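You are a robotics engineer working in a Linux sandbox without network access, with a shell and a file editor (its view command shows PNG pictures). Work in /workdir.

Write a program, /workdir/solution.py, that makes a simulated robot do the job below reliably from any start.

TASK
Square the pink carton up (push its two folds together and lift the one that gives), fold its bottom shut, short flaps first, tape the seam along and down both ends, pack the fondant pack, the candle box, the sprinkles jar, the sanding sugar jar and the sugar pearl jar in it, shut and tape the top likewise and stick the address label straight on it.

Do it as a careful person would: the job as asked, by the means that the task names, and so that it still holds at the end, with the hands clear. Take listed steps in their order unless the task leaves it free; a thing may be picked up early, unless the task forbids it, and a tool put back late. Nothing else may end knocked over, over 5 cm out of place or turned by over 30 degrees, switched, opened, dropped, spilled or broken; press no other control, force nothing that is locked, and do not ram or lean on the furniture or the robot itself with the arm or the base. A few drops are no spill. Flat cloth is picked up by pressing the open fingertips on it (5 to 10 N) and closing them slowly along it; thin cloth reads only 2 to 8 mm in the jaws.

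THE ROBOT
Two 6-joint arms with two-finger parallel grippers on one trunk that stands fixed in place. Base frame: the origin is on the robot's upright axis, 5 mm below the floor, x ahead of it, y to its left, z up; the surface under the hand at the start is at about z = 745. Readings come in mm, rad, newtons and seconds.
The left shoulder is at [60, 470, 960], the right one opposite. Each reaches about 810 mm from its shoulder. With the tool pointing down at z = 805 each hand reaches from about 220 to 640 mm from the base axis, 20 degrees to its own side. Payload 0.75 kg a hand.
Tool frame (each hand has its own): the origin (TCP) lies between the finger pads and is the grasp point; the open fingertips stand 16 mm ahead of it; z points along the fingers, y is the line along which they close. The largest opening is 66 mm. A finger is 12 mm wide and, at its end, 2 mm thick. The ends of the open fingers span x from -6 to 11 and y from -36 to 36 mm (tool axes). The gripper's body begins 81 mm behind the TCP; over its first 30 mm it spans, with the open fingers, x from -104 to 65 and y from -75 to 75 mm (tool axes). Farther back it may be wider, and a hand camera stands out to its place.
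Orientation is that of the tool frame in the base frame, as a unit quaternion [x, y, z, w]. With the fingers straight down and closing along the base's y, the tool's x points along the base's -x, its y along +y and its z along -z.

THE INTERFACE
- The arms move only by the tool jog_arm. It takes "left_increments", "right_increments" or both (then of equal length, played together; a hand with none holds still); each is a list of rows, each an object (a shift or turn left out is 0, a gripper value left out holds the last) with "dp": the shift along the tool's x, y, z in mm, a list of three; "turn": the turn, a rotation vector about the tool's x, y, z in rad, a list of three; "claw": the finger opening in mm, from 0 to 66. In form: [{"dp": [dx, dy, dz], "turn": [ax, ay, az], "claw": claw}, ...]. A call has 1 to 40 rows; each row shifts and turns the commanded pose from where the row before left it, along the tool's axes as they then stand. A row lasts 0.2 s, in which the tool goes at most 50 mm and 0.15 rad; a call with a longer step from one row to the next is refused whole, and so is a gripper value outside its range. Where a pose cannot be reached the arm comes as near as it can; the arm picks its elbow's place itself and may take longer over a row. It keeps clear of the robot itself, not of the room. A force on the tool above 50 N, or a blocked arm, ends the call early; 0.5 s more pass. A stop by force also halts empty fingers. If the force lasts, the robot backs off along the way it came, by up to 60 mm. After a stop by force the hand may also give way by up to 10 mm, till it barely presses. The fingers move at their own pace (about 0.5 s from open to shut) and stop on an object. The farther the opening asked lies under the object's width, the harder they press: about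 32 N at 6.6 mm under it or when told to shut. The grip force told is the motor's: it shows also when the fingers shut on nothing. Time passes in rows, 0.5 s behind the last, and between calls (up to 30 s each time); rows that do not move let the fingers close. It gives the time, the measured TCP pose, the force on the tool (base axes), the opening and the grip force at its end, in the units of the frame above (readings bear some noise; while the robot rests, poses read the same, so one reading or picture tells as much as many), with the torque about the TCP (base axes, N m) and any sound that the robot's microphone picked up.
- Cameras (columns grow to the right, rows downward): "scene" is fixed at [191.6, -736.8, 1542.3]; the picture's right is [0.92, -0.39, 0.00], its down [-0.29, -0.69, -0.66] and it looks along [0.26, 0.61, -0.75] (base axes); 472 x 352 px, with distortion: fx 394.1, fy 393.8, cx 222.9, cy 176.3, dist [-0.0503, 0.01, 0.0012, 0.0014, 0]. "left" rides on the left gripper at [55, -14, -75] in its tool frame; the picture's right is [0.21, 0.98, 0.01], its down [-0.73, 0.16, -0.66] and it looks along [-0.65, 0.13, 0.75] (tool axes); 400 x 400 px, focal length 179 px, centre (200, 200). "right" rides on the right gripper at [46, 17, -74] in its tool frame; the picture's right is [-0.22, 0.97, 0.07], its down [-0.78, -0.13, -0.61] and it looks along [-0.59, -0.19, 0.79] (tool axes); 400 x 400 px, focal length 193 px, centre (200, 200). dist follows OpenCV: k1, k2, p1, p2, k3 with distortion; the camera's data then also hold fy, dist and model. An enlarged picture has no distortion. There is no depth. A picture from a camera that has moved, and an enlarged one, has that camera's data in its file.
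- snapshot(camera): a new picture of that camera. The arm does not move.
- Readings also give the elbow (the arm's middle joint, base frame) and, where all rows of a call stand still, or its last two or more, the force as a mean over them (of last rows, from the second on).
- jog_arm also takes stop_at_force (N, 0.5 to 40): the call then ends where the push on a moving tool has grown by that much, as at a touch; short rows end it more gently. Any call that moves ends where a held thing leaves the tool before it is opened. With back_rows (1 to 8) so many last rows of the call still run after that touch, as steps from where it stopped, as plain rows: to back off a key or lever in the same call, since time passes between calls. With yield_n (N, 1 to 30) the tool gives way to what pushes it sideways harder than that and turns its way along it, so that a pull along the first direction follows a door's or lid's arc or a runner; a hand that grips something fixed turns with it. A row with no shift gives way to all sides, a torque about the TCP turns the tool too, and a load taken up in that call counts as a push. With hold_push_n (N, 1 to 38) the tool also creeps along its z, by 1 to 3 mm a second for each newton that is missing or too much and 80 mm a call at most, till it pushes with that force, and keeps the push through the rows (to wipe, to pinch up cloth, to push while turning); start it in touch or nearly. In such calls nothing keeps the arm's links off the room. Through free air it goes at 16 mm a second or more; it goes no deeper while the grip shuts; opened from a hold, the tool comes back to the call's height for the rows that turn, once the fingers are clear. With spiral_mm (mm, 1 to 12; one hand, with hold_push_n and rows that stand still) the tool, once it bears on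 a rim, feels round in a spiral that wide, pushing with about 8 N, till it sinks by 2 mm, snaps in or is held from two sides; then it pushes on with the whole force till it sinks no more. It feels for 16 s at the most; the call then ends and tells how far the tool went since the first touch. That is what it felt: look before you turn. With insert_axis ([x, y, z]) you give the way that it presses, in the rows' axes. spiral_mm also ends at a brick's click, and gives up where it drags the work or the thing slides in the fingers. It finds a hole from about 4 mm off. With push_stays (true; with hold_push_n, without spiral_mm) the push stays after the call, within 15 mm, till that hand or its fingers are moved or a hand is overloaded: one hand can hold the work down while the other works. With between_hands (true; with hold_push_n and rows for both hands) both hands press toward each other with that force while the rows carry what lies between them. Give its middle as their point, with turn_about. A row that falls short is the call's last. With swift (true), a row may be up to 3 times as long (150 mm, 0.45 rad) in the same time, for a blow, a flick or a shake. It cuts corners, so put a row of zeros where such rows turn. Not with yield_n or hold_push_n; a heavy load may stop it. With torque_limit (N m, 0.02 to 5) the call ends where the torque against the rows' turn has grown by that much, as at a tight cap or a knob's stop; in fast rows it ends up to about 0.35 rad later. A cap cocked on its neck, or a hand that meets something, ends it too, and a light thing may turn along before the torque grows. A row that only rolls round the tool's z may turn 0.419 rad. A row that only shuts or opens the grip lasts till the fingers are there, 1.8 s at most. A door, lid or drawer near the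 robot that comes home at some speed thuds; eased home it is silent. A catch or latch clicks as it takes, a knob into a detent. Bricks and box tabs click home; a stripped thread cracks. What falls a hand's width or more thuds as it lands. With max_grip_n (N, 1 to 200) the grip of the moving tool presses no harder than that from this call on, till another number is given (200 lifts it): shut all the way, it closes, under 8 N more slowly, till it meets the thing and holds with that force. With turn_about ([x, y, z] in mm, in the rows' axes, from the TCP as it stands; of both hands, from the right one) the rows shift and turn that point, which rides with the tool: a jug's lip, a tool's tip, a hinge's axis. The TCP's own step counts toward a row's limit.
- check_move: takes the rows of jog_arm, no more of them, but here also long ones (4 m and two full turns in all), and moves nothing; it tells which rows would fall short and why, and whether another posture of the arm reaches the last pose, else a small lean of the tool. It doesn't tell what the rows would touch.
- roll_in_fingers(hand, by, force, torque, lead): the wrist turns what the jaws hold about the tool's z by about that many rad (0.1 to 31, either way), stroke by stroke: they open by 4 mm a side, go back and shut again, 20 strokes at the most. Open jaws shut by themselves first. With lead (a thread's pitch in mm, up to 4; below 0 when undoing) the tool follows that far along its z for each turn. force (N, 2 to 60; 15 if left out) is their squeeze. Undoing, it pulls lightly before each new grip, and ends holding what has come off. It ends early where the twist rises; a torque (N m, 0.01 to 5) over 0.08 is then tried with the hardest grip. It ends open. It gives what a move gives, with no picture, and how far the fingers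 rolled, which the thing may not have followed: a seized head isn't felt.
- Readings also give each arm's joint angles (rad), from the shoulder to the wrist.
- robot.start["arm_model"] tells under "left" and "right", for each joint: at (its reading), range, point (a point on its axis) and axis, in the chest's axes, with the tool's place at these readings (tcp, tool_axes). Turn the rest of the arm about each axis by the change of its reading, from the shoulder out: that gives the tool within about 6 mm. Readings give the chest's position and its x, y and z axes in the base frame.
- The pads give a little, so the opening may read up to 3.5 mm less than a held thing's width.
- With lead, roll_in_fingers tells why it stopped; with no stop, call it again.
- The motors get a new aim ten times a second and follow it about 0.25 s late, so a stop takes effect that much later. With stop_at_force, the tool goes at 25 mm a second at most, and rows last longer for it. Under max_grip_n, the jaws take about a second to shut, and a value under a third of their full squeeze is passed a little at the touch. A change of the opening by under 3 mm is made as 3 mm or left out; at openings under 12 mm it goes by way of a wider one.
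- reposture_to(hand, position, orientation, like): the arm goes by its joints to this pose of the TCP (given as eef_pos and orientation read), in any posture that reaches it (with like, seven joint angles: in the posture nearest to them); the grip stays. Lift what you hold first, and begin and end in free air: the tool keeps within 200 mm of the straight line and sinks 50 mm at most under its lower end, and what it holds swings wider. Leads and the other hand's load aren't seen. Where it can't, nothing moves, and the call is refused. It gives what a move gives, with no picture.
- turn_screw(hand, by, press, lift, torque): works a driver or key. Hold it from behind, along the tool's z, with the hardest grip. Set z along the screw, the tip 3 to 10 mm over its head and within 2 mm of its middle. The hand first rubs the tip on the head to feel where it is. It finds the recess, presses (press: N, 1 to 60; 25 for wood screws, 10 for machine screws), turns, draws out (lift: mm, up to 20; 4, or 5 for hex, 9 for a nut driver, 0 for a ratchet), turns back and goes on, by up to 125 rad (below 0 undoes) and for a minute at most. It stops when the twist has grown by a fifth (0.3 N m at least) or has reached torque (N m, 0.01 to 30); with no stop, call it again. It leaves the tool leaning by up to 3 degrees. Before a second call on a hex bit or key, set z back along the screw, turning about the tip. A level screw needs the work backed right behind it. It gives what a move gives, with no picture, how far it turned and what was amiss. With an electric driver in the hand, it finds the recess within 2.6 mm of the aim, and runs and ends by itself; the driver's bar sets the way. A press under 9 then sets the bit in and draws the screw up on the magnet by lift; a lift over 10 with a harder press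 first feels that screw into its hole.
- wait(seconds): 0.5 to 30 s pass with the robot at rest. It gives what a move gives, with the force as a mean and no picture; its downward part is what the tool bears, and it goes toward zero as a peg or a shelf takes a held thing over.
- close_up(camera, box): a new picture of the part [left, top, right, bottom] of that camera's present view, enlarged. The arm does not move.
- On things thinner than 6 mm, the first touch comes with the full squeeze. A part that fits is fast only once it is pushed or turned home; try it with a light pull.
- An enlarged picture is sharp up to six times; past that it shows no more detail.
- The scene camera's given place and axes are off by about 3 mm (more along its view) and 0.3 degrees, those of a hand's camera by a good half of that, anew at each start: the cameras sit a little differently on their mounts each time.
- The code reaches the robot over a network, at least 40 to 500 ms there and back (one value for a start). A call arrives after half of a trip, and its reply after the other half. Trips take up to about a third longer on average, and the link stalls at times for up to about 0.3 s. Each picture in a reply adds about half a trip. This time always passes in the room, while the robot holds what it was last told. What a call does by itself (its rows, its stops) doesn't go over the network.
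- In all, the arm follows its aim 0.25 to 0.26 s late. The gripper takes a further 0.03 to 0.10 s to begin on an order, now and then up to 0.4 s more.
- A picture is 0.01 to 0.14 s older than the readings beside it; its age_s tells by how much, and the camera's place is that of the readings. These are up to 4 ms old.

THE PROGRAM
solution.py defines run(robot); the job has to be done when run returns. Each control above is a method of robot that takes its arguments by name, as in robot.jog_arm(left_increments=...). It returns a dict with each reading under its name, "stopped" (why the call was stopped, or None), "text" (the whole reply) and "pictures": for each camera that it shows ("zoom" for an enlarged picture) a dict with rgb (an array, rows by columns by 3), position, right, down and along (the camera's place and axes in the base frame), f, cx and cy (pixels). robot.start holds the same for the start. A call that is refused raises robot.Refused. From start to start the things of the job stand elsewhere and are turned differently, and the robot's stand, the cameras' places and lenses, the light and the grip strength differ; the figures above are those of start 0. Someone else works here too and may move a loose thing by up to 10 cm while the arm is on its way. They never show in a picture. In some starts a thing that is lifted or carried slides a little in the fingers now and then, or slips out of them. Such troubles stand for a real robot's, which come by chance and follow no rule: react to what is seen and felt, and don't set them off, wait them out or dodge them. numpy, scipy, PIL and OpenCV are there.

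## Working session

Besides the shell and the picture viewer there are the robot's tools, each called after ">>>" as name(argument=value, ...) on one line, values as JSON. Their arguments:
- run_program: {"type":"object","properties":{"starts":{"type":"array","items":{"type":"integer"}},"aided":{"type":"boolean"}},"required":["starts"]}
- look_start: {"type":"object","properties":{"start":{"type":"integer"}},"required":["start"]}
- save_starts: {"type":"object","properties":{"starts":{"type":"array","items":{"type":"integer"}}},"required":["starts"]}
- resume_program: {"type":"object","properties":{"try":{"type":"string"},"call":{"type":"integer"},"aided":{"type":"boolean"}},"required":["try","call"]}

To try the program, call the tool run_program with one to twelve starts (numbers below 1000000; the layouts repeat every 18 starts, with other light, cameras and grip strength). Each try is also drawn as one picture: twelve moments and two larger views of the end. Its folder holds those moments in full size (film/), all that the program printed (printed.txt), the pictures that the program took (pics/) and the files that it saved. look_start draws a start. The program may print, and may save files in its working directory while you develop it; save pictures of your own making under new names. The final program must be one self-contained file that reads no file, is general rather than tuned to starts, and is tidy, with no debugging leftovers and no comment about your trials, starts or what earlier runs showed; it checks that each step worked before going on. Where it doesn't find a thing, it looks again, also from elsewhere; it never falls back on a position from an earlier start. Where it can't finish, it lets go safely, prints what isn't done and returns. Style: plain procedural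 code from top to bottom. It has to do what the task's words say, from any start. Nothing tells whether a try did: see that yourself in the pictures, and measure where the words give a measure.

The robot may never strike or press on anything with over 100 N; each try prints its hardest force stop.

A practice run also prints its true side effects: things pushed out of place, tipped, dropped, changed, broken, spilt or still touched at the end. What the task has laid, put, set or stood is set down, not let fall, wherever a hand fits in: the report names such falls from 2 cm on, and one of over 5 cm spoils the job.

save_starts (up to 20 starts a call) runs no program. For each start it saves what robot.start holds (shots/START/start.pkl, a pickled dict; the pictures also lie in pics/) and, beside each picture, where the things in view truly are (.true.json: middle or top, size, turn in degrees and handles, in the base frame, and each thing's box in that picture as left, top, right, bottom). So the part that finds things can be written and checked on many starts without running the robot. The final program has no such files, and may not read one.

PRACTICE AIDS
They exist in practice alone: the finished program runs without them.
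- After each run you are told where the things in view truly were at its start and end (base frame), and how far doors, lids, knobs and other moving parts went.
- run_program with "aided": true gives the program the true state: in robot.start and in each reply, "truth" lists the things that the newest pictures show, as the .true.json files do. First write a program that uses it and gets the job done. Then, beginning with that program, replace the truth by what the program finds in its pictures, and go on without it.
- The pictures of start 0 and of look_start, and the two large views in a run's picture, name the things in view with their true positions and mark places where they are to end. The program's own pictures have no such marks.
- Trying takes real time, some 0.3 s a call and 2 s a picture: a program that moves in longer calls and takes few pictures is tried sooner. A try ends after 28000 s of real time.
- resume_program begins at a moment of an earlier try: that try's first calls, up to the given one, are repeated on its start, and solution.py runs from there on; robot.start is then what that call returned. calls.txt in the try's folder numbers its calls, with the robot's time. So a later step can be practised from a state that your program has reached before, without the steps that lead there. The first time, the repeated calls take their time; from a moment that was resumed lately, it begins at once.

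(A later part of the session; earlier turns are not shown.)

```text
truly, at the start (base frame, mm): pink carton middle [330.0, -201.0, 743.0], turned -78.0 degrees; fondant pack middle [322.0, 197.0, 757.0], turned 49.0 degrees; pink carton inside top [287.0, -211.0, 819.0], turned -78.0 degrees; candle box middle [306.0, 61.0, 753.0], turned -154.0 degrees; sprinkles jar middle [407.0, -33.0, 778.0], turned 5.0 degrees; sanding sugar jar middle [307.0, -49.0, 778.0], turned -102.0 degrees; sugar pearl jar middle [388.0, 42.0, 778.0], turned 39.0 degrees; address label middle [443.0, 153.0, 816.0], turned -95.0 degrees; label feeder middle [469.0, 150.0, 778.0], turned -95.0 degrees; pink carton left wall middle [323.0, -167.0, 749.0], turned to 2.0 degrees (shut 90.0, open 0.0); pink carton left top flap middle [406.0, -149.0, 749.0], turned to 0.0 degrees (shut 90.0, open 0.0); pink carton front top flap middle [417.0, -182.0, 743.0], turned to 0.0 degrees (shut 90.0, open 0.0); pink carton back wall middle [362.0, -347.0, 752.0], turned to 178.0 degrees (shut 90.0, open 0.0); pink carton left bottom flap middle [240.0, -185.0, 749.0], turned to 0.0 degrees (shut 90.0, open 0.0); pink carton front bottom flap middle [244.0, -220.0, 743.0], turned to 0.0 degrees (shut 90.0, open 0.0); pink carton back top flap middle [449.0, -329.0, 752.0], turned to 0.0 degrees (shut 90.0, open 0.0)
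truly, at the end (base frame, mm): pink carton middle [340.0, -250.0, 793.0], turned 168.0 degrees; address label middle [357.0, -174.0, 846.0], turned -103.0 degrees; pink carton front top flap middle [348.0, -212.0, 844.0], turned to 90.3 degrees (shut 90.0, open 0.0); label feeder middle [469.0, 150.0, 778.0], turned -95.0 degrees; pink carton right top flap middle [285.0, -160.0, 840.0], turned to 90.0 degrees (shut 90.0, open 0.0); pink carton left top flap middle [429.0, -189.0, 840.0], turned to 90.0 degrees (shut 90.0, open 0.0); pink carton back top flap middle [365.0, -137.0, 844.0], turned to 90.3 degrees (shut 90.0, open 0.0); pink carton back wall middle [373.0, -100.0, 793.0], turned to 89.6 degrees (shut 90.0, open 0.0); pink carton right wall middle [247.0, -152.0, 793.0], turned to 90.4 degrees (shut 90.0, open 0.0); pink carton right bottom flap middle [285.0, -160.0, 746.0], turned to 89.7 degrees (shut 90.0, open 0.0); pink carton left wall middle [466.0, -197.0, 793.0], turned to 90.4 degrees (shut 90.0, open 0.0); blue tape gun middle [401.0, -625.0, 770.0], turned 59.0 degrees
truly, parts that move: pink carton left wall turns from 90 (shut) to 0 (open) degrees: 2 at the start, 2 to 135 on the way, 90.4 at the end; pink carton left top flap turns from 90 (shut) to 0 (open) degrees: 0 at the start, -92.8 to 103.7 on the way, 90 at the end; pink carton front top flap turns from 90 (shut) to 0 (open) degrees: 0 at the start, -101.9 to 90.3 on the way, 90.3 at the end; pink carton back wall turns from 90 (shut) to 0 (open) degrees: 178 at the start, 45 to 178 on the way, 89.6 at the end; pink carton left bottom flap turns from 90 (shut) to 0 (open) degrees: 0 at the start, -0.1 to 106.4 on the way, 89.7 at the end; pink carton front bottom flap turns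 from 90 (shut) to 0 (open) degrees: 0 at the start, -1.2 to 90.3 on the way, 90 at the end; pink carton back top flap turns from 90 (shut) to 0 (open) degrees: 0 at the start, -110.2 to 90.3 on the way, 90.3 at the end; pink carton back bottom flap turns from 90 (shut) to 0 (open) degrees: 0 at the start, -0.9 to 90.3 on the way, 90 at the end
The carton is packed, taped and labelled.

start 119: the program ran to its end; ended at 1180 s after 663 calls; force stops 0; side effects: none; picture: runs/156_start119/film.png
truly, at the start (base frame, mm): pink carton middle [394.0, -224.0, 737.0], turned -74.0 degrees; fondant pack middle [418.0, 166.0, 751.0], turned -23.0 degrees; pink carton inside top [351.0, -237.0, 813.0], turned -74.0 degrees; candle box middle [319.0, -23.0, 747.0], turned -115.0 degrees; sprinkles jar middle [515.0, -63.0, 767.0], turned 27.0 degrees; sanding sugar jar middle [628.0, -69.0, 767.0], turned 148.0 degrees; sugar pearl jar middle [419.0, -7.0, 767.0], turned 147.0 degrees; address label middle [549.0, 86.0, 810.0], turned -110.0 degrees; pink carton back wall middle [435.0, -369.0, 746.0], turned to 178.0 degrees (shut 90.0, open 0.0); pink carton back top flap middle [520.0, -344.0, 746.0], turned to 0.0 degrees (shut 90.0, open 0.0); pink carton back bottom flap middle [350.0, -393.0, 746.0], turned to 0.0 degrees (shut 90.0, open 0.0); pink carton left wall middle [384.0, -191.0, 743.0], turned to 2.0 degrees (shut 90.0, open 0.0); pink carton front top flap middle [479.0, -200.0, 737.0], turned to 0.0 degrees (shut 90.0, open 0.0); pink carton right bottom flap middle [363.0, -426.0, 739.0], turned to -0.0 degrees (shut 90.0, open 0.0); pink carton front bottom flap middle [308.0, -249.0, 737.0], turned to 0.0 degrees (shut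 90.0, open 0.0); pink carton left top flap middle [466.0, -167.0, 743.0], turned to 0.0 degrees (shut 90.0, open 0.0)
truly, at the end (base frame, mm): pink carton middle [397.0, -249.0, 787.0], turned 161.0 degrees; address label middle [430.0, -162.0, 840.0], turned -108.0 degrees; pink carton front top flap middle [409.0, -213.0, 838.0], turned to 90.2 degrees (shut 90.0, open 0.0); pink carton right top flap middle [351.0, -152.0, 834.0], turned to 90.0 degrees (shut 90.0, open 0.0); pink carton back top flap middle [433.0, -139.0, 838.0], turned to 90.3 degrees (shut 90.0, open 0.0); pink carton back wall middle [446.0, -103.0, 787.0], turned to 90.4 degrees (shut 90.0, open 0.0); pink carton right wall middle [315.0, -140.0, 787.0], turned to 89.6 degrees (shut 90.0, open 0.0); label feeder middle [574.0, 78.0, 772.0], turned -110.0 degrees; pink carton left top flap middle [491.0, -200.0, 834.0], turned to 90.0 degrees (shut 90.0, open 0.0); pink carton left wall middle [527.0, -212.0, 787.0], turned to 89.6 degrees (shut 90.0, open 0.0)
truly, parts that move: pink carton back wall turns from 90 (shut) to 0 (open) degrees: 178 at the start, 45 to 178 on the way, 90.4 at the end; pink carton back top flap turns from 90 (shut) to 0 (open) degrees: 0 at the start, -110.5 to 90.3 on the way, 90.3 at the end; pink carton back bottom flap turns from 90 (shut) to 0 (open) degrees: 0 at the start, 0 to 90.3 on the way, 90 at the end; pink carton left wall turns from 90 (shut) to 0 (open) degrees: 2 at the start, 2 to 135 on the way, 89.6 at the end; pink carton front top flap turns from 90 (shut) to 0 (open) degrees: 0 at the start, -99 to 90.3 on the way, 90.2 at the end; pink carton right bottom flap turns from 90 (shut) to 0 (open) degrees: -0 at the start, -0 to 155.9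 on the way, 89.7 at the end; pink carton front bottom flap turns from 90 (shut) to 0 (open) degrees: 0 at the start, -1.4 to 90.3 on the way, 90 at the end; pink carton left top flap turns from 90 (shut) to 0 (open) degrees: 0 at the start, -91.3 to 110.6 on the way, 90 at the end
The carton is packed, taped and labelled.

start 120: the program ran to its end; ended at 1530 s after 737 calls; force stops 0; side effects: none; picture: runs/156_start120/film.png
truly, at the start (base frame, mm): fondant pack middle [287.0, 55.0, 759.0], turned -98.0 degrees; pink carton inside top [417.0, -257.0, 821.0], turned 12.0 degrees; candle box middle [417.0, 138.0, 754.0], turned 78.0 degrees; sprinkles jar middle [344.0, 232.0, 776.0], turned -41.0 degrees; sanding sugar jar middle [465.0, 9.0, 776.0], turned -91.0 degrees; sugar pearl jar middle [488.0, 251.0, 776.0], turned 85.0 degrees; address label middle [573.0, 36.0, 817.0], turned -93.0 degrees; pink carton left wall middle [373.0, -221.0, 750.0], turned to 2.0 degrees (shut 90.0, open 0.0); pink carton left top flap middle [356.0, -138.0, 750.0], turned to 0.0 degrees (shut 90.0, open 0.0); pink carton left bottom flap middle [391.0, -304.0, 750.0], turned to 0.0 degrees (shut 90.0, open 0.0); pink carton front top flap middle [389.0, -127.0, 744.0], turned to 0.0 degrees (shut 90.0, open 0.0); pink carton front bottom flap middle [426.0, -301.0, 744.0], turned to 0.0 degrees (shut 90.0, open 0.0); pink carton back wall middle [554.0, -183.0, 753.0], turned to 178.0 degrees (shut 90.0, open 0.0); pink carton back top flap middle [536.0, -96.0, 753.0], turned to 0.0 degrees (shut 90.0, open 0.0); pink carton back bottom flap middle [573.0, -270.0, 753.0], turned to 0.0 degrees (shut 90.0, open 0.0); label feeder middle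 [599.0, 35.0, 780.0], turned -93.0 degrees
truly, at the end (base frame, mm): pink carton middle [392.0, -245.0, 794.0], turned 164.0 degrees; address label middle [416.0, -172.0, 847.0], turned -109.0 degrees; pink carton front top flap middle [403.0, -209.0, 845.0], turned to 90.2 degrees (shut 90.0, open 0.0); pink carton right top flap middle [343.0, -153.0, 841.0], turned to 90.0 degrees (shut 90.0, open 0.0); pink carton back top flap middle [426.0, -135.0, 845.0], turned to 90.3 degrees (shut 90.0, open 0.0); pink carton back wall middle [436.0, -98.0, 794.0], turned to 89.1 degrees (shut 90.0, open 0.0); pink carton right wall middle [307.0, -141.0, 794.0], turned to 90.9 degrees (shut 90.0, open 0.0); pink carton left top flap middle [485.0, -191.0, 841.0], turned to 90.0 degrees (shut 90.0, open 0.0); pink carton front bottom flap middle [403.0, -209.0, 744.0], turned to 90.0 degrees (shut 90.0, open 0.0); label feeder middle [599.0, 35.0, 780.0], turned -93.0 degrees; pink carton left wall middle [522.0, -202.0, 794.0], turned to 90.9 degrees (shut 90.0, open 0.0)
truly, parts that move: pink carton left wall turns from 90 (shut) to 0 (open) degrees: 2 at the start, 2 to 135 on the way, 90.9 at the end; pink carton left top flap turns from 90 (shut) to 0 (open) degrees: 0 at the start, -95.5 to 107.1 on the way, 90 at the end; pink carton left bottom flap turns from 90 (shut) to 0 (open) degrees: 0 at the start, -0.9 to 105.6 on the way, 89.7 at the end; pink carton front top flap turns from 90 (shut) to 0 (open) degrees: 0 at the start, -103.6 to 90.3 on the way, 90.2 at the end; pink carton front bottom flap turns from 90 (shut) to 0 (open) degrees: 0 at the start, -0.9 to 90.4 on the way, 90 at the end; pink carton back wall turns from 90 (shut) to 0 (open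) degrees: 178 at the start, 45 to 178 on the way, 89.1 at the end; pink carton back top flap turns from 90 (shut) to 0 (open) degrees: 0 at the start, -109.9 to 90.3 on the way, 90.3 at the end; pink carton back bottom flap turns from 90 (shut) to 0 (open) degrees: 0 at the start, -1.5 to 90.4 on the way, 90 at the end
The carton is packed, taped and labelled.

start 121: the program ran to its end; ended at 1235 s after 665 calls; force stops 0; side effects: none; picture: runs/156_start121/film.png
truly, at the start (base frame, mm): fondant pack middle [323.0, 158.0, 751.0], turned 14.0 degrees; pink carton inside top [478.0, -229.0, 813.0], turned -85.0 degrees; candle box middle [331.0, -73.0, 748.0], turned 103.0 degrees; sprinkles jar middle [430.0, -16.0, 772.0], turned -144.0 degrees; sanding sugar jar middle [472.0, 183.0, 772.0], turned 99.0 degrees; sugar pearl jar middle [385.0, 69.0, 772.0], turned -135.0 degrees; address label middle [540.0, 48.0, 810.0], turned -82.0 degrees; label feeder middle [566.0, 52.0, 772.0], turned -82.0 degrees; pink carton left bottom flap middle [435.0, -197.0, 743.0], turned to 0.0 degrees (shut 90.0, open 0.0); pink carton front bottom flap middle [434.0, -233.0, 737.0], turned to 0.0 degrees (shut 90.0, open 0.0); pink carton back bottom flap middle [446.0, -382.0, 746.0], turned to 0.0 degrees (shut 90.0, open 0.0); pink carton left wall middle [520.0, -190.0, 743.0], turned to 2.0 degrees (shut 90.0, open 0.0); pink carton back wall middle [535.0, -375.0, 746.0], turned to 178.0 degrees (shut 90.0, open 0.0); pink carton left top flap middle [604.0, -183.0, 743.0], turned to 0.0 degrees (shut 90.0, open 0.0); pink carton front top flap middle [611.0, -218.0, 737.0], turned to 0.0 degrees (shut 90.0, open 0.0); pink carton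 back top flap middle [623.0, -368.0, 746.0], turned to 0.0 degrees (shut 90.0, open 0.0)
truly, at the end (base frame, mm): pink carton middle [403.0, -247.0, 787.0], turned 163.0 degrees; address label middle [426.0, -173.0, 840.0], turned -109.0 degrees; pink carton front top flap middle [414.0, -211.0, 838.0], turned to 90.2 degrees (shut 90.0, open 0.0); pink carton right top flap middle [355.0, -153.0, 834.0], turned to 90.0 degrees (shut 90.0, open 0.0); pink carton back top flap middle [438.0, -137.0, 838.0], turned to 90.3 degrees (shut 90.0, open 0.0); pink carton back wall middle [449.0, -100.0, 787.0], turned to 89.3 degrees (shut 90.0, open 0.0); pink carton right wall middle [319.0, -142.0, 787.0], turned to 90.7 degrees (shut 90.0, open 0.0); label feeder middle [566.0, 52.0, 772.0], turned -82.0 degrees; pink carton left top flap middle [497.0, -194.0, 834.0], turned to 90.0 degrees (shut 90.0, open 0.0); pink carton left wall middle [533.0, -206.0, 787.0], turned to 90.7 degrees (shut 90.0, open 0.0)
truly, parts that move: pink carton left bottom flap turns from 90 (shut) to 0 (open) degrees: 0 at the start, -0.3 to 105.5 on the way, 89.7 at the end; pink carton front bottom flap turns from 90 (shut) to 0 (open) degrees: 0 at the start, -0.5 to 90.4 on the way, 90 at the end; pink carton back bottom flap turns from 90 (shut) to 0 (open) degrees: 0 at the start, -2.1 to 90.3 on the way, 90 at the end; pink carton left wall turns from 90 (shut) to 0 (open) degrees: 2 at the start, 2 to 135 on the way, 90.7 at the end; pink carton back wall turns from 90 (shut) to 0 (open) degrees: 178 at the start, 45 to 178 on the way, 89.3 at the end; pink carton left top flap turns from 90 (shut) to 0 (open) degrees: 0 at the start, -93 to 102.9 on the way, 90 at the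 end; pink carton front top flap turns from 90 (shut) to 0 (open) degrees: 0 at the start, -102 to 90.3 on the way, 90.2 at the end; pink carton back top flap turns from 90 (shut) to 0 (open) degrees: 0 at the start, -111.7 to 90.3 on the way, 90.3 at the end
The carton is packed, taped and labelled.

start 122: the program ran to its end; ended at 823 s after 519 calls; force stops 2, the hardest at 58 N; side effects: none; picture: runs/156_start122/film.png
truly, at the start (base frame, mm): fondant pack middle [280.0, 221.0, 746.0], turned -92.0 degrees; pink carton inside top [429.0, -98.0, 809.0], turned -79.0 degrees; candle box middle [330.0, 50.0, 742.0], turned -164.0 degrees; sprinkles jar middle [558.0, 78.0, 764.0], turned 86.0 degrees; sanding sugar jar middle [363.0, 173.0, 764.0], turned -157.0 degrees; sugar pearl jar middle [389.0, 277.0, 764.0], turned -97.0 degrees; address label middle [533.0, 176.0, 806.0], turned -83.0 degrees; pink carton left bottom flap middle [383.0, -71.0, 739.0], turned to 0.0 degrees (shut 90.0, open 0.0); pink carton front bottom flap middle [385.0, -106.0, 732.0], turned to 0.0 degrees (shut 90.0, open 0.0); pink carton back bottom flap middle [413.0, -254.0, 742.0], turned to 0.0 degrees (shut 90.0, open 0.0); pink carton left wall middle [466.0, -55.0, 739.0], turned to 2.0 degrees (shut 90.0, open 0.0); pink carton right bottom flap middle [423.0, -287.0, 735.0], turned to -0.0 degrees (shut 90.0, open 0.0); pink carton back wall middle [500.0, -237.0, 742.0], turned to 178.0 degrees (shut 90.0, open 0.0); pink carton right wall middle [507.0, -272.0, 735.0], turned to 2.0 degrees (shut 90.0, open 0.0); pink carton left top flap middle [550.0, -40.0, 739.0], turned to 0.0 degrees (shut 90.0, open 0.0); pink carton front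 top flap middle [560.0, -74.0, 732.0], turned to 0.0 degrees (shut 90.0, open 0.0)
truly, at the end (base frame, mm): pink carton middle [412.0, -297.0, 783.0], turned 164.0 degrees; fondant pack middle [423.0, -226.0, 750.0], turned -105.0 degrees; candle box middle [423.0, -231.0, 777.0], turned 75.0 degrees; sprinkles jar middle [478.0, -270.0, 771.0], turned -140.0 degrees; sanding sugar jar middle [498.0, -200.0, 771.0], turned -114.0 degrees; sugar pearl jar middle [438.0, 243.0, 764.0], turned -91.0 degrees; address label middle [533.0, 176.0, 806.0], turned -83.0 degrees; pink carton front top flap middle [403.0, -325.0, 859.0], turned to -49.2 degrees (shut 90.0, open 0.0); pink carton right top flap middle [295.0, -184.0, 855.0], turned to -48.4 degrees (shut 90.0, open 0.0); pink carton right wall middle [323.0, -191.0, 783.0], turned to 87.4 degrees (shut 90.0, open 0.0); pink carton right bottom flap middle [360.0, -200.0, 736.0], turned to 89.9 degrees (shut 90.0, open 0.0); label feeder middle [558.0, 179.0, 768.0], turned -83.0 degrees; pink carton left top flap middle [563.0, -260.0, 857.0], turned to -43.9 degrees (shut 90.0, open 0.0); pink carton back top flap middle [457.0, -118.0, 855.0], turned to -55.3 degrees (shut 90.0, open 0.0); pink carton back wall middle [449.0, -148.0, 783.0], turned to 92.6 degrees (shut 90.0, open 0.0); pink carton left wall middle [537.0, -254.0, 783.0], turned to 87.4 degrees (shut 90.0, open 0.0)
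truly, parts that move: pink carton left bottom flap turns from 90 (shut) to 0 (open) degrees: 0 at the start, 0 to 109.3 on the way, 89.8 at the end; pink carton front bottom flap turns from 90 (shut) to 0 (open) degrees: 0 at the start, -1 to 90.3 on the way, 90.1 at the end; pink carton back bottom flap turns from 90 (shut) to 0 (open) degrees: 0 at the start, -1.9 to 90.3 on the way, 90.2 at the end; pink carton left wall turns from 90 (shut) to 0 (open) degrees: 2 at the start, 2 to 135 on the way, 87.4 at the end; pink carton right bottom flap turns from 90 (shut) to 0 (open) degrees: -0 at the start, -0 to 155.1 on the way, 89.9 at the end; pink carton back wall turns from 90 (shut) to 0 (open) degrees: 178 at the start, 45 to 178 on the way, 92.6 at the end; pink carton right wall turns from 90 (shut) to 0 (open) degrees: 2 at the start, 2 to 90.1 on the way, 87.4 at the end; pink carton left top flap turns from 90 (shut) to 0 (open) degrees: 0 at the start, -89.7 to 0 on the way, -43.9 at the end
Stopped: the white jar is out of reach. Not done: packing the goods, folding its top, taping its top, sticking the label on.

start 123: the program ran to its end; ended at 1218 s after 723 calls; force stops 0; side effects: none; picture: runs/156_start123/film.png
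truly, at the start (base frame, mm): fondant pack middle [389.0, 227.0, 749.0], turned 123.0 degrees; pink carton inside top [442.0, -212.0, 811.0], turned -107.0 degrees; candle box middle [366.0, 110.0, 744.0], turned 145.0 degrees; sprinkles jar middle [599.0, 181.0, 768.0], turned -33.0 degrees; sanding sugar jar middle [572.0, -87.0, 768.0], turned 169.0 degrees; sugar pearl jar middle [514.0, -97.0, 768.0], turned -19.0 degrees; address label middle [595.0, 52.0, 807.0], turned -94.0 degrees; pink carton left bottom flap middle [413.0, -166.0, 741.0], turned to 0.0 degrees (shut 90.0, open 0.0); pink carton front bottom flap middle [400.0, -199.0, 734.0], turned to 0.0 degrees (shut 90.0, open 0.0); pink carton left wall middle [495.0, -191.0, 741.0], turned to 2.0 degrees (shut 90.0, open 0.0); pink carton back bottom flap middle [356.0, -342.0, 743.0], turned to 0.0 degrees (shut 90.0, open 0.0); pink carton back wall middle [441.0, -368.0, 743.0], turned to 178.0 degrees (shut 90.0, open 0.0); pink carton left top flap middle [576.0, -216.0, 741.0], turned to 0.0 degrees (shut 90.0, open 0.0); pink carton front top flap middle [570.0, -250.0, 734.0], turned to 0.0 degrees (shut 90.0, open 0.0); pink carton back top flap middle [526.0, -394.0, 743.0], turned to 0.0 degrees (shut 90.0, open 0.0)
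truly, at the end (base frame, mm): pink carton middle [403.0, -244.0, 785.0], turned 163.0 degrees; address label middle [437.0, -160.0, 837.0], turned -106.0 degrees; pink carton front top flap middle [414.0, -207.0, 835.0], turned to 90.2 degrees (shut 90.0, open 0.0); pink carton right top flap middle [355.0, -149.0, 831.0], turned to 90.0 degrees (shut 90.0, open 0.0); pink carton back top flap middle [436.0, -133.0, 835.0], turned to 90.3 degrees (shut 90.0, open 0.0); pink carton back wall middle [447.0, -97.0, 785.0], turned to 90.2 degrees (shut 90.0, open 0.0); pink carton right wall middle [318.0, -138.0, 785.0], turned to 89.8 degrees (shut 90.0, open 0.0); pink carton left top flap middle [496.0, -192.0, 831.0], turned to 90.0 degrees (shut 90.0, open 0.0); label feeder middle [621.0, 50.0, 770.0], turned -94.0 degrees; pink carton left wall middle [532.0, -203.0, 785.0], turned to 89.8 degrees (shut 90.0, open 0.0); blue tape gun middle [478.0, -616.0, 761.0], turned 19.0 degrees
truly, parts that move: pink carton left bottom flap turns from 90 (shut) to 0 (open) degrees: 0 at the start, 0 to 105.4 on the way, 89.7 at the end; pink carton front bottom flap turns from 90 (shut) to 0 (open) degrees: 0 at the start, -1.5 to 90.4 on the way, 90 at the end; pink carton left wall turns from 90 (shut) to 0 (open) degrees: 2 at the start, 2 to 135 on the way, 89.8 at the end; pink carton back bottom flap turns from 90 (shut) to 0 (open) degrees: 0 at the start, -4.1 to 90.3 on the way, 90 at the end; pink carton back wall turns from 90 (shut) to 0 (open) degrees: 178 at the start, 45 to 178 on the way, 90.2 at the end; pink carton left top flap turns from 90 (shut) to 0 (open) degrees: 0 at the start, -91.5 to 105.4 on the way, 90 at the end; pink carton front top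 flap turns from 90 (shut) to 0 (open) degrees: 0 at the start, -102.1 to 90.3 on the way, 90.2 at the end; pink carton back top flap turns from 90 (shut) to 0 (open) degrees: 0 at the start, -109.3 to 90.3 on the way, 90.3 at the end
The carton is packed, taped and labelled.
```

View /workdir/runs/156_start122/film.png

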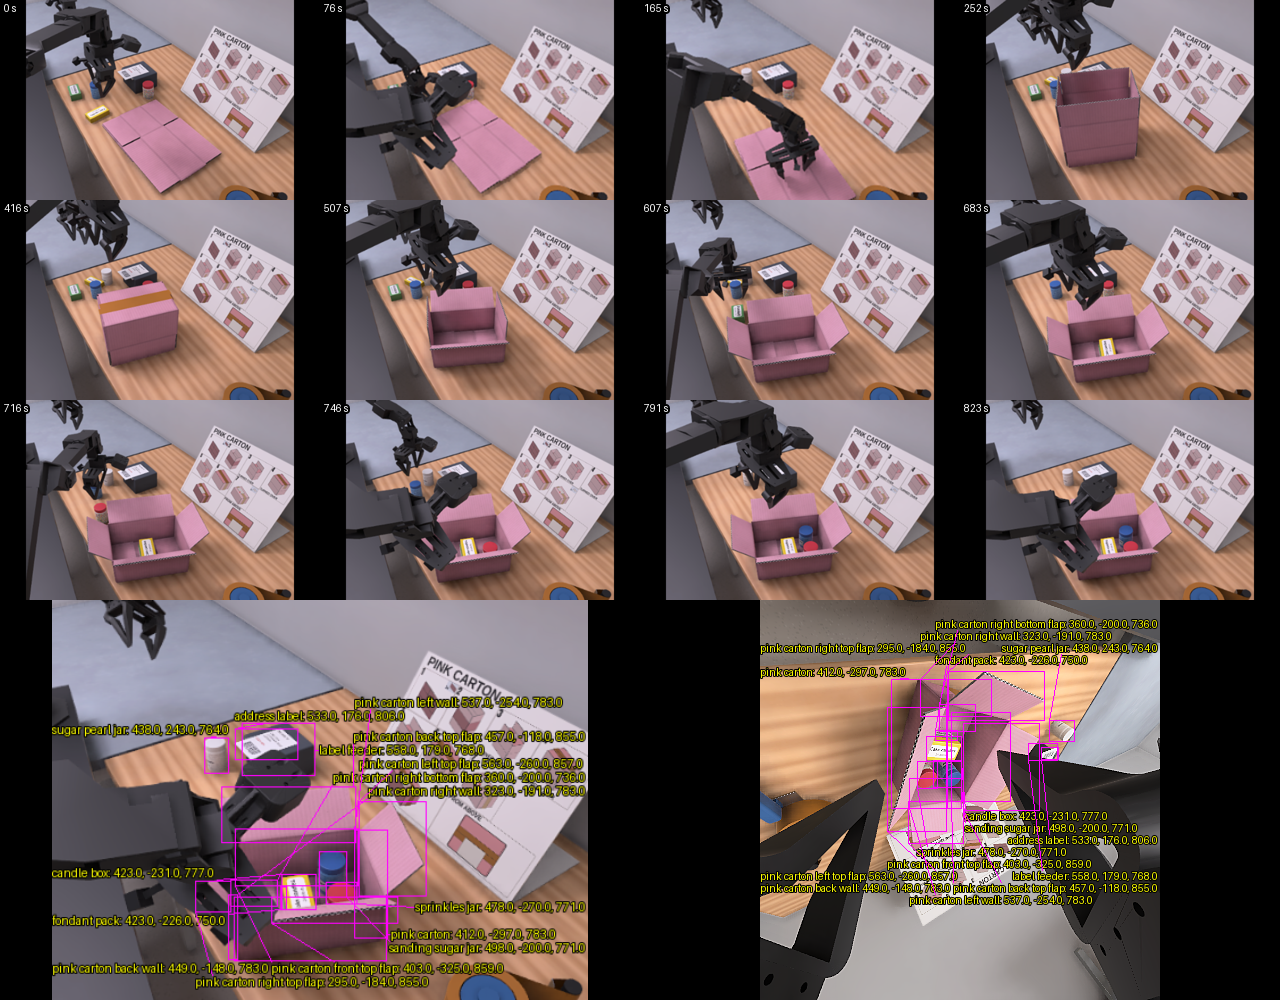

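```bash
cd /workdir && cp solution.py tmp/sol156.py && cat runs/156_start122/printed.txt && grep -n -i "stop" runs/156_start122/calls.txt | head; tail -40 runs/156_start122/calls.txt; grep -n "out of reach" src/*.py
```

```text
Stopped: the white jar is out of reach. Not done: packing the goods, folding its top, taping its top, sticking the label on.
480 789.0 s snapshot
481 789.1 s snapshot
482 789.2 s snapshot
483 789.6 s snapshot
484 790.6 s jog_arm
485 790.6 s snapshot
486 790.8 s snapshot
487 790.9 s snapshot
488 792.0 s jog_arm
489 793.4 s jog_arm
490 794.2 s reposture_to
491 795.0 s reposture_to
492 796.4 s jog_arm
493 797.8 s jog_arm
494 799.5 s jog_arm
495 800.4 s jog_arm
496 802.0 s jog_arm
497 802.0 s snapshot
498 802.2 s snapshot
499 802.3 s snapshot
500 803.4 s jog_arm
501 804.7 s jog_arm
502 805.5 s reposture_to
503 806.4 s reposture_to
504 807.8 s jog_arm
505 809.1 s jog_arm
506 810.8 s jog_arm
507 811.6 s jog_arm
508 813.2 s jog_arm
509 813.2 s snapshot
510 813.4 s snapshot
511 813.5 s snapshot
512 814.6 s jog_arm
513 816.0 s jog_arm
514 816.8 s reposture_to
515 817.6 s reposture_to
516 819.0 s jog_arm
517 820.4 s jog_arm
518 822.0 s jog_arm
519 822.9 s jog_arm
src/base.py:276:    return S["reading"]["stopped"] or ("out of reach" if min(sum(short), off) > 15 else None), passed
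src/goods.py:75:        raise Failed(f"the {name} is out of reach")
src/tape.py:35:        raise Failed("the tape gun is out of reach")
```

```bash
cd /workdir && cat src/goods.py
```

```text
# ---------------------------------------------------------------- the goods

GRIP_FORCE = {"fondant pack": 9, "candle box": 6, "red jar": 15, "blue jar": 15, "white jar": 15}
STRAIGHT = [(0, 0)]                                                 # how far a grip leans about the tool's x and y
TILTS = [(0, tilt) for tilt in (0, -20, 20, -35, 35, -45, 45)]
LEANS = lattice((-15, 15, 3), (-20, 20, 3))
PLACES = {"fondant pack": (0, -8), "candle box": (0, -8), "red jar": (64, -34), "blue jar": (64, 36), "white jar": (-64, 0)}
SPARE_PLACES = [(-64, -34), (-64, 36), (64, 36), (64, -34)]


def carton_blocks(box, folds):
    """The carton's body and its upper flaps, which are folded in by the angles given."""
    C, a, m = box
    height = C[2] - S["table"]
    blocks = [block(C - height / 2 * UP, np.column_stack([a, m, UP]), (226, 156, height))]
    for flap, angle in folds.items():
        out, side, hinge, length = flap_hinge(box, flap)
        ray = spin(np.cross(out, UP), angle) @ UP
        blocks.append(block(hinge + 37.5 * ray, np.column_stack([side, ray, np.cross(side, ray)]), (length, 75, 12)))
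    return blocks


def grip_point(thing):
    if thing["lying"]:
        return thing["centre"] + 14 * thing["axes"][:, 0] + 4 * UP
    return thing["centre"] + (thing["size"][2] / 2 - (5 if thing["round"] else 1)) * UP


def claw_for(thing, R):
    """The opening for a grip: narrower where the hand has to lean for lack of room."""
    return min(thing["size"][1] + (18 if "walls" in thing else 14 if abs(R[2, 1]) > 0.1 else 30), 66)


def rights(thing, R):
    """Whether a lying jar can be stood up with this grip."""
    return thing["lying"] and R[:, 2] @ thing["axes"][:, 0] < -0.5


def best_grip(hand, thing, others, tilts):
    """The clearest way for a hand to take a thing from above, as its merit and the tool's axes."""
    p, grips, others = grip_point(thing), [(-1000, None)], thing.get("walls", others)
    tilts = LEANS if "walls" in thing and tilts is TILTS else tilts
    for yaw in range(0, 360, 15) if thing["round"] else (0, 22, -22, 180, 202, 158):
        for lean, tilt in tilts:
            R = aim(-UP, x=spin(UP, yaw) @ thing["axes"][:, 0]) @ rotmat(np.radians((lean, tilt, 0)))
            if reaches(hand, way(p - 80 * R[:, 2], R), way(p, R), way(p + 60 * UP, R)):
                room = gaps(np.vstack([hand_points(p - back * R[:, 2], R, claw_for(thing, R)) for back in (0, 30, 60)]), others).min()
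                grips.append((min(room, 25) - 0.15 * abs(tilt) - 0.3 * abs(lean) - 0.2 * max(stretch(hand, p, R) - 570, 0)
                              - abs(posture(hand, way(p, R))[5]) - 12 * (yaw % 15 > 0) + 20 * (room > 3 and rights(thing, R)), R))
    if tilts is TILTS and not thing["round"] and max(merit for merit, _ in grips) < 0:
        grips.append(best_grip(hand, thing, others, LEANS * (0.55, 1)))
    return max(grips, key=lambda grip: grip[0])


def aloft(hand, p, R, height):
    """A way point above p, drawn in toward the shoulder and turned to point down as far as the arm needs."""
    p, inward = vec(p[0], p[1], max(p[2], S["table"] + height)), unit(vec(60 - p[0], 470 * SIDE[hand] - p[1], 0))
    while stretch(hand, p, R) > 585:
        p = p + 5 * inward
    turns = [rotmat(t * np.cross(R[:, 2], -UP)) @ R for t in np.linspace(0, 1, 11)]
    return way(p, next((turn for turn in turns if reaches(hand, way(p, turn))), R))


def holds(hand, thing):
    return abs(opening(hand) - thing["size"][1]) < 11


def pick(hand, name, tilts):
    """Look at a thing from close above, take it and lift it. Gives the tool's axes, or None if that did not work."""
    thing = S["things"][name]
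    p, R = grip_point(thing), best_grip(hand, thing, obstacles(name), tilts)[1]
    if R is None:
        raise Failed(f"the {name} is out of reach")
    over = way(p - 80 * R[:, 2], R, 66)
    travel(**{hand: [aloft(hand, *aimed(hand), 210), onto(hand, dict(aloft(hand, over["p"], R, 210), claw=66), over), over]})
    if "walls" not in thing and not look_for(name, hand):
        return None
    turned = 0 if thing["round"] else wrap(bearing(S["things"][name]["axes"][:, 0]) - bearing(thing["axes"][:, 0]), 180)
    thing, R = S["things"][name], spin(UP, turned) @ R
    if np.linalg.norm(grip_point(thing) - p) > 12 or abs(turned) > 10:
        return None
    p = grip_point(thing)
    travel(**{hand: way(p - 40 * R[:, 2], R, claw_for(thing, R))})
    move(**{hand: [way(p), way()]}, speed=90)
    move(**{hand: [way(claw=0)] + [way()] * 4}, max_grip_n=GRIP_FORCE[name])
    rep('grip ' + name, hand)
    if holds(hand, thing):
        move(**{hand: way(p + 50 * UP)}, speed=120)
    if holds(hand, thing):
        note(name, S["seen"][name] + (0, 0, wrap(bearing(R[:, 1]) + 90 - S["seen"][name][2], 180), 0, 0, 0))
        S["held"] = name, hand, p, R
        return R
    let_go(hand, 66)
    search(name)
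    return None


def let_go(hand, claw, strip=0):
    """Open the hand and draw it back; first it goes `strip` deeper, which frees what clings to a finger."""
    (p, R), S["held"] = aimed(hand), None
    move(**{hand: [way(claw=claw), way(), way(), way(p - strip * UP), way(), way(p),
                   way(p - 50 * R[:, 2]), aloft(hand, p - 50 * R[:, 2], R, 210)]}, speed=120, max_grip_n=200)


def put(hand, name, places, R, height):
    """Carry a thing to the first of the places where it goes all the way down. Gives that place, or None if it slipped out."""
    thing = S["things"][name]
    for p in places:
        above = way(p + 60 * UP, R)
        travel(**{hand: aloft(hand, *aimed(hand), height)})
        if holds(hand, thing):
            travel(**{hand: [onto(hand, aloft(hand, p, R, height), above), above]})
        if holds(hand, thing):
            press_on(hand, [way(p), way()], speed=60)
        rep('put', hand)
        arrived = holds(hand, thing)
        if not arrived or pose(hand)[0][2] < p[2] + 12:
            let_go(hand, min(max(opening(hand), thing["size"][1]) + 10, 66), 18 if thing["round"] else 9)
            return p if arrived else None
    raise Failed(f"the {name} does not go down into its place")


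def ease(name):
    """How well each hand can take a thing where it stands."""
    return {hand: best_grip(hand, S["things"][name], obstacles(name), TILTS)[0] for hand in HANDS}


def shift(name, spots):
    """Take a thing to the best of the spots: each is a place on the table, its merit and the turns allowed there.

    A lying jar is stood up on the way, or else laid down with its lid toward the arm."""
    grips = ease(name)
    hand, other = HANDS if grips["left"] > min(grips["right"], 0) else HANDS[::-1]
    stand_back([other])
    R = pick(hand, name, TILTS)
    if R is not None:
        thing, others, ways = S["things"][name], obstacles(name), []
        tip, size = np.eye(3), S["seen"][name][3:]
        if rights(thing, R):
            tip, size = spin(thing["axes"][:, 1], -90), size[::-1]
        R, grip = tip @ R, tip @ (grip_point(thing) - thing["centre"]) + UP
        body = lattice((-0.5, 0.5, 4), (-0.5, 0.5, 3), (-0.3, 0.5, 3)) * size @ thing["axes"].T
        home = thing["centre"], -200, [S["seen"][name][2], *range(0, 360, 30)]
        for spot, merit, yaws in sorted(spots, key=lambda spot: -spot[1]) + [home]:
            if ways and merit + 24 < max(w[0] for w in ways):
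                break
            centre = vec(spot[0], spot[1], S["table"] + size[2] / 2)
            if shape_of(name, size) == "lying jar":
                yaws = bearing(vec(60, 470 * SIDE[hand], 0) - centre) + vec(0, -45, 45)
            for yaw in yaws:
                Q = spin(UP, yaw - S["seen"][name][2])
                p = centre + Q @ grip
                if reaches(hand, way(p - 50 * Q @ R[:, 2], Q @ R), way(p + 50 * UP, Q @ R), way(p, Q @ R)):
                    room = gaps(np.vstack([centre + body @ Q.T] + [hand_points(p + up * UP, Q @ R, 60) for up in (0, 40)]), others).min()
                    ways.append((min(room, 25, 8 * room - 21) + merit - abs(posture(hand, way(p, Q @ R))[5]), p, yaw, Q))
        if not ways:
            raise Failed(f"there is no place to set the {name} down")
        merit, p, yaw, Q = max(ways, key=lambda w: w[0])
        log('shift', name, hand, round(merit), p)
        spare = [w[1] for w in ways if w[2] == yaw and w[0] > merit - 25 and np.linalg.norm(w[1] - p) > 70]
        p = put(hand, name, [p] + spare[:1] + [vec(*thing["centre"][:2], p[2])], Q @ R, size[2] + (175 if "height" in S else 95))
        if p is None:
            search(name)
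        else:
            note(name, np.r_[(p - Q @ grip)[:2], yaw, size])
    stand_back([hand])


def free_spots(name, zones):
    """Spots on the left of the table, the better the farther they lie from the zones."""
    half, height = S["things"][name]["size"][[0, 2]] * (0.5, 1)
    places = lattice((200, 640, 19), (0, 440, 19), (S["table"] + 20, 0, 1))
    room = gaps(np.array([places, places + (height - 20) * UP]), obstacles(name)).min(0)
    places = places[(on_table(places) > half + 10) & (room > half + 8)]
    merits = (0.2 * np.minimum(gaps(places, zones + [handover_zone()]), 70) - 60 * (gaps(places, zones) < half + 8)
              + 0.12 * np.minimum(on_table(places), 100) - 0.02 * np.linalg.norm(places[:, :2] - (330, 200), axis=1))
    return [(place, merit, range(0, 360, 30)) for place, merit in zip(places, merits)]


def clear(zones, but=None, least=-np.inf):
    """Take the goods that stand in the zones to the side, the easiest first, as far as they are easier than `least`."""
    for _ in range(10):
        names = [name for name in GRIP_FORCE if name in S["things"] and name != but and gaps(footprint(S["things"][name]), zones).min() < 0]
        merit, name = max(((max(ease(name).values()), name) for name in names), default=(least, None))
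        if merit <= least:
            return
        shift(name, free_spots(name, zones))
    raise Failed("no room could be made on the table")


def handover_zone():
    """Where the left hand sets the goods down for the right one."""
    return block(S["work"] + (-75, 185, 0), spin(UP, -15), (120, 100, 200))


def hand_over(name):
    """Bring a thing to where the right hand can take it from straight above."""
    thing, zones = S["things"][name], [handover_zone()]
    clear(zones, name)
    for margin in ((40, 110, 200), (120, 140, 200)):
        merit = max(ease(name).values())
        if merit < 3 and "walls" not in thing:
            clear(zones + [dict(thing, size=thing["size"] + margin)], name, merit)
    places = zones[0]["centre"] + lattice((-40, 40, 5), (-30, 15, 4), (thing["size"][2] / 2, 0, 1)) @ zones[0]["axes"].T
    yaws = S["yaw"] + 90 + np.arange(0, 360, 30 if thing["round"] else 180)
    merits = [best_grip("right", dict(thing, centre=place, axes=spin(UP, yaws[0])), obstacles(name), STRAIGHT)[0] for place in places]
    spots = [(place, 2 * min(merit, 18) + 0.3 * min(inside, 90), yaws) for place, merit, inside in zip(places, merits, on_table(places))
             if inside > 28 and stretch("right", place + thing["size"][2] / 2 * UP, aim(-UP, x=heading(0))) < 584]
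    shift(name, spots + free_spots(name, [thing]))


def not_pink(view):
    return closed(likeness(view, S["pink"][view["camera"]] + (0.05, 0), (0.17, 0.08)) < 0.3)


def packed_goods():
    """The room that the goods in the carton take."""
    C, a, m = carton_box()
    axes = np.column_stack([a, m, UP])
    return [block(C + axes @ place, axes, size[[1, 0, 2]], "jar" in name) for name, (place, size) in S["packed"].items()]


def search_carton(name):
    """Look into the carton from four sides for a thing that has fallen in. Tells whether it was found."""
    C, a, m = set_carton(12, 60)
    axes, jar, votes = np.column_stack([a, m, UP]), "jar" in name, []
    cells = np.stack(np.meshgrid(np.arange(-94, -5, 4), np.arange(-108, 109, 3), np.arange(-72, 73, 3), indexing="ij"), -1)[..., [1, 2, 0]]
    grid = C + cells @ axes.T
    for s, t in ((-60, -50), (-60, 50), (25, 28), (80, -35)):
        travel(right=onto("right", looking(C + axes @ (s, t, 75), C + axes @ (max(s, -25), 0, -70), 0)))
        view = snap("right")
        packs = coloured(view, "green") + coloured(view, "yellow") > 0
        shown = np.where((view["light"] < 80) | packs & jar, np.nan, not_pink(view) if jar else coloured(view, KINDS[name][0]))
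        eye = (view["eye"] - C) @ axes
        at_rim = cells + (eye - cells) * cells[..., 2:] / (cells[..., 2:] - eye[2])
        votes.append(np.where((np.abs(at_rim[..., :2]) < (108, 73)).all(-1),
                              [sample(shown, project(view, level)) for level in grid], np.nan))
    stand_back(["right"])
    filled = np.nansum(votes, 0) > np.maximum(np.isfinite(votes).sum(0) - 0.5, 1.5)
    filled &= gaps(grid, [dict(good, size=good["size"] + (12, 12, 200)) for good in packed_goods() if jar]) > 0
    cuts = []
    for level, points in zip(filled, grid):
        count, labels = cv2.connectedComponents(np.uint8(swollen(~swollen(closed(level) == 0, 2), 2)))
        cuts.append(max([points[labels == k] for k in range(1, count + 1)], key=len))
    cut = [cut for cut in cuts if len(cut) >= 0.8 * max(map(len, cuts))][-1]
    log(f"[{S['robot'].n}] inside?", name, list(map(len, cuts)))
    if len(cut) < 70:
        return False
    spreads, ways = np.linalg.eigh(np.cov(cut[:, :2].T))
    size = min(sides(name), key=lambda size: abs(np.log(size[0] / size[1] * np.sqrt(spreads[0] / spreads[1]))))
    note(name, np.r_[cut.mean(0)[:2], bearing(ways[:, 1]), size])
    thing = S["things"][name]
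    thing["centre"][2] = max(cut[0, 2] - size[2] / 2, thing["centre"][2] + 4)
    thing["walls"] = packed_goods() + [block(C + axes @ (*middle, -50), axes, (300, 300, 100))
                                       for middle in ((260, 0), (-260, 0), (0, 225), (0, -225))]
    inside_log(name, thing)
    return True


def stands_at(p):
    """Whether something shows in the carton at this place."""
    see_carton()
    view = snap("right")
    return sample(not_pink(view), project(view, p + lattice((-15, 15, 7), (-15, 15, 7), (0, 0, 1))[None])).mean() > 0.3


def pack_one(name):
    for _ in range(12):
        box = C, a, m = set_carton(18, 60)
        S["carton blocks"] = carton_blocks(box, dict(zip(FLAPS, S["standing"][4:])))
        stand_back(["left"])
        if S["things"][name]["lying"]:
            shift(name, free_spots(name, []))
        elif best_grip("right", S["things"][name], obstacles(name), STRAIGHT)[0] < 6:
            hand_over(name)
        elif pick("right", name, STRAIGHT) is not None:
            thing = S["things"][name]
            height = grip_point(thing)[2] + 8 + (name == "candle box") * S["seen"]["fondant pack"][5]
            places = [vec(*(C + s * a + t * m)[:2], height) for s, t in [PLACES[name]] + SPARE_PLACES * thing["round"]]
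            p = put("right", name, places, aim(-UP, x=-m), thing["size"][2] + 180)
            if p is not None and stands_at(p):
                S["packed"][name] = np.array([a, m, UP]) @ (p + thing["centre"] - grip_point(thing) - C), thing["size"]
                return
            if np.linalg.norm((aimed("right")[0] - C)[:2]) > 130 or not search_carton(name):
                search(name)
    raise Failed(f"the {name} could not be packed")


def pack():
    S.setdefault("packed", {})
    for name in [name for name in GRIP_FORCE if name in S["things"]]:
        pack_one(name)
        del S["things"][name]
        mark(name.split()[0])
    S["carton blocks"] = []
    stand_back()
```

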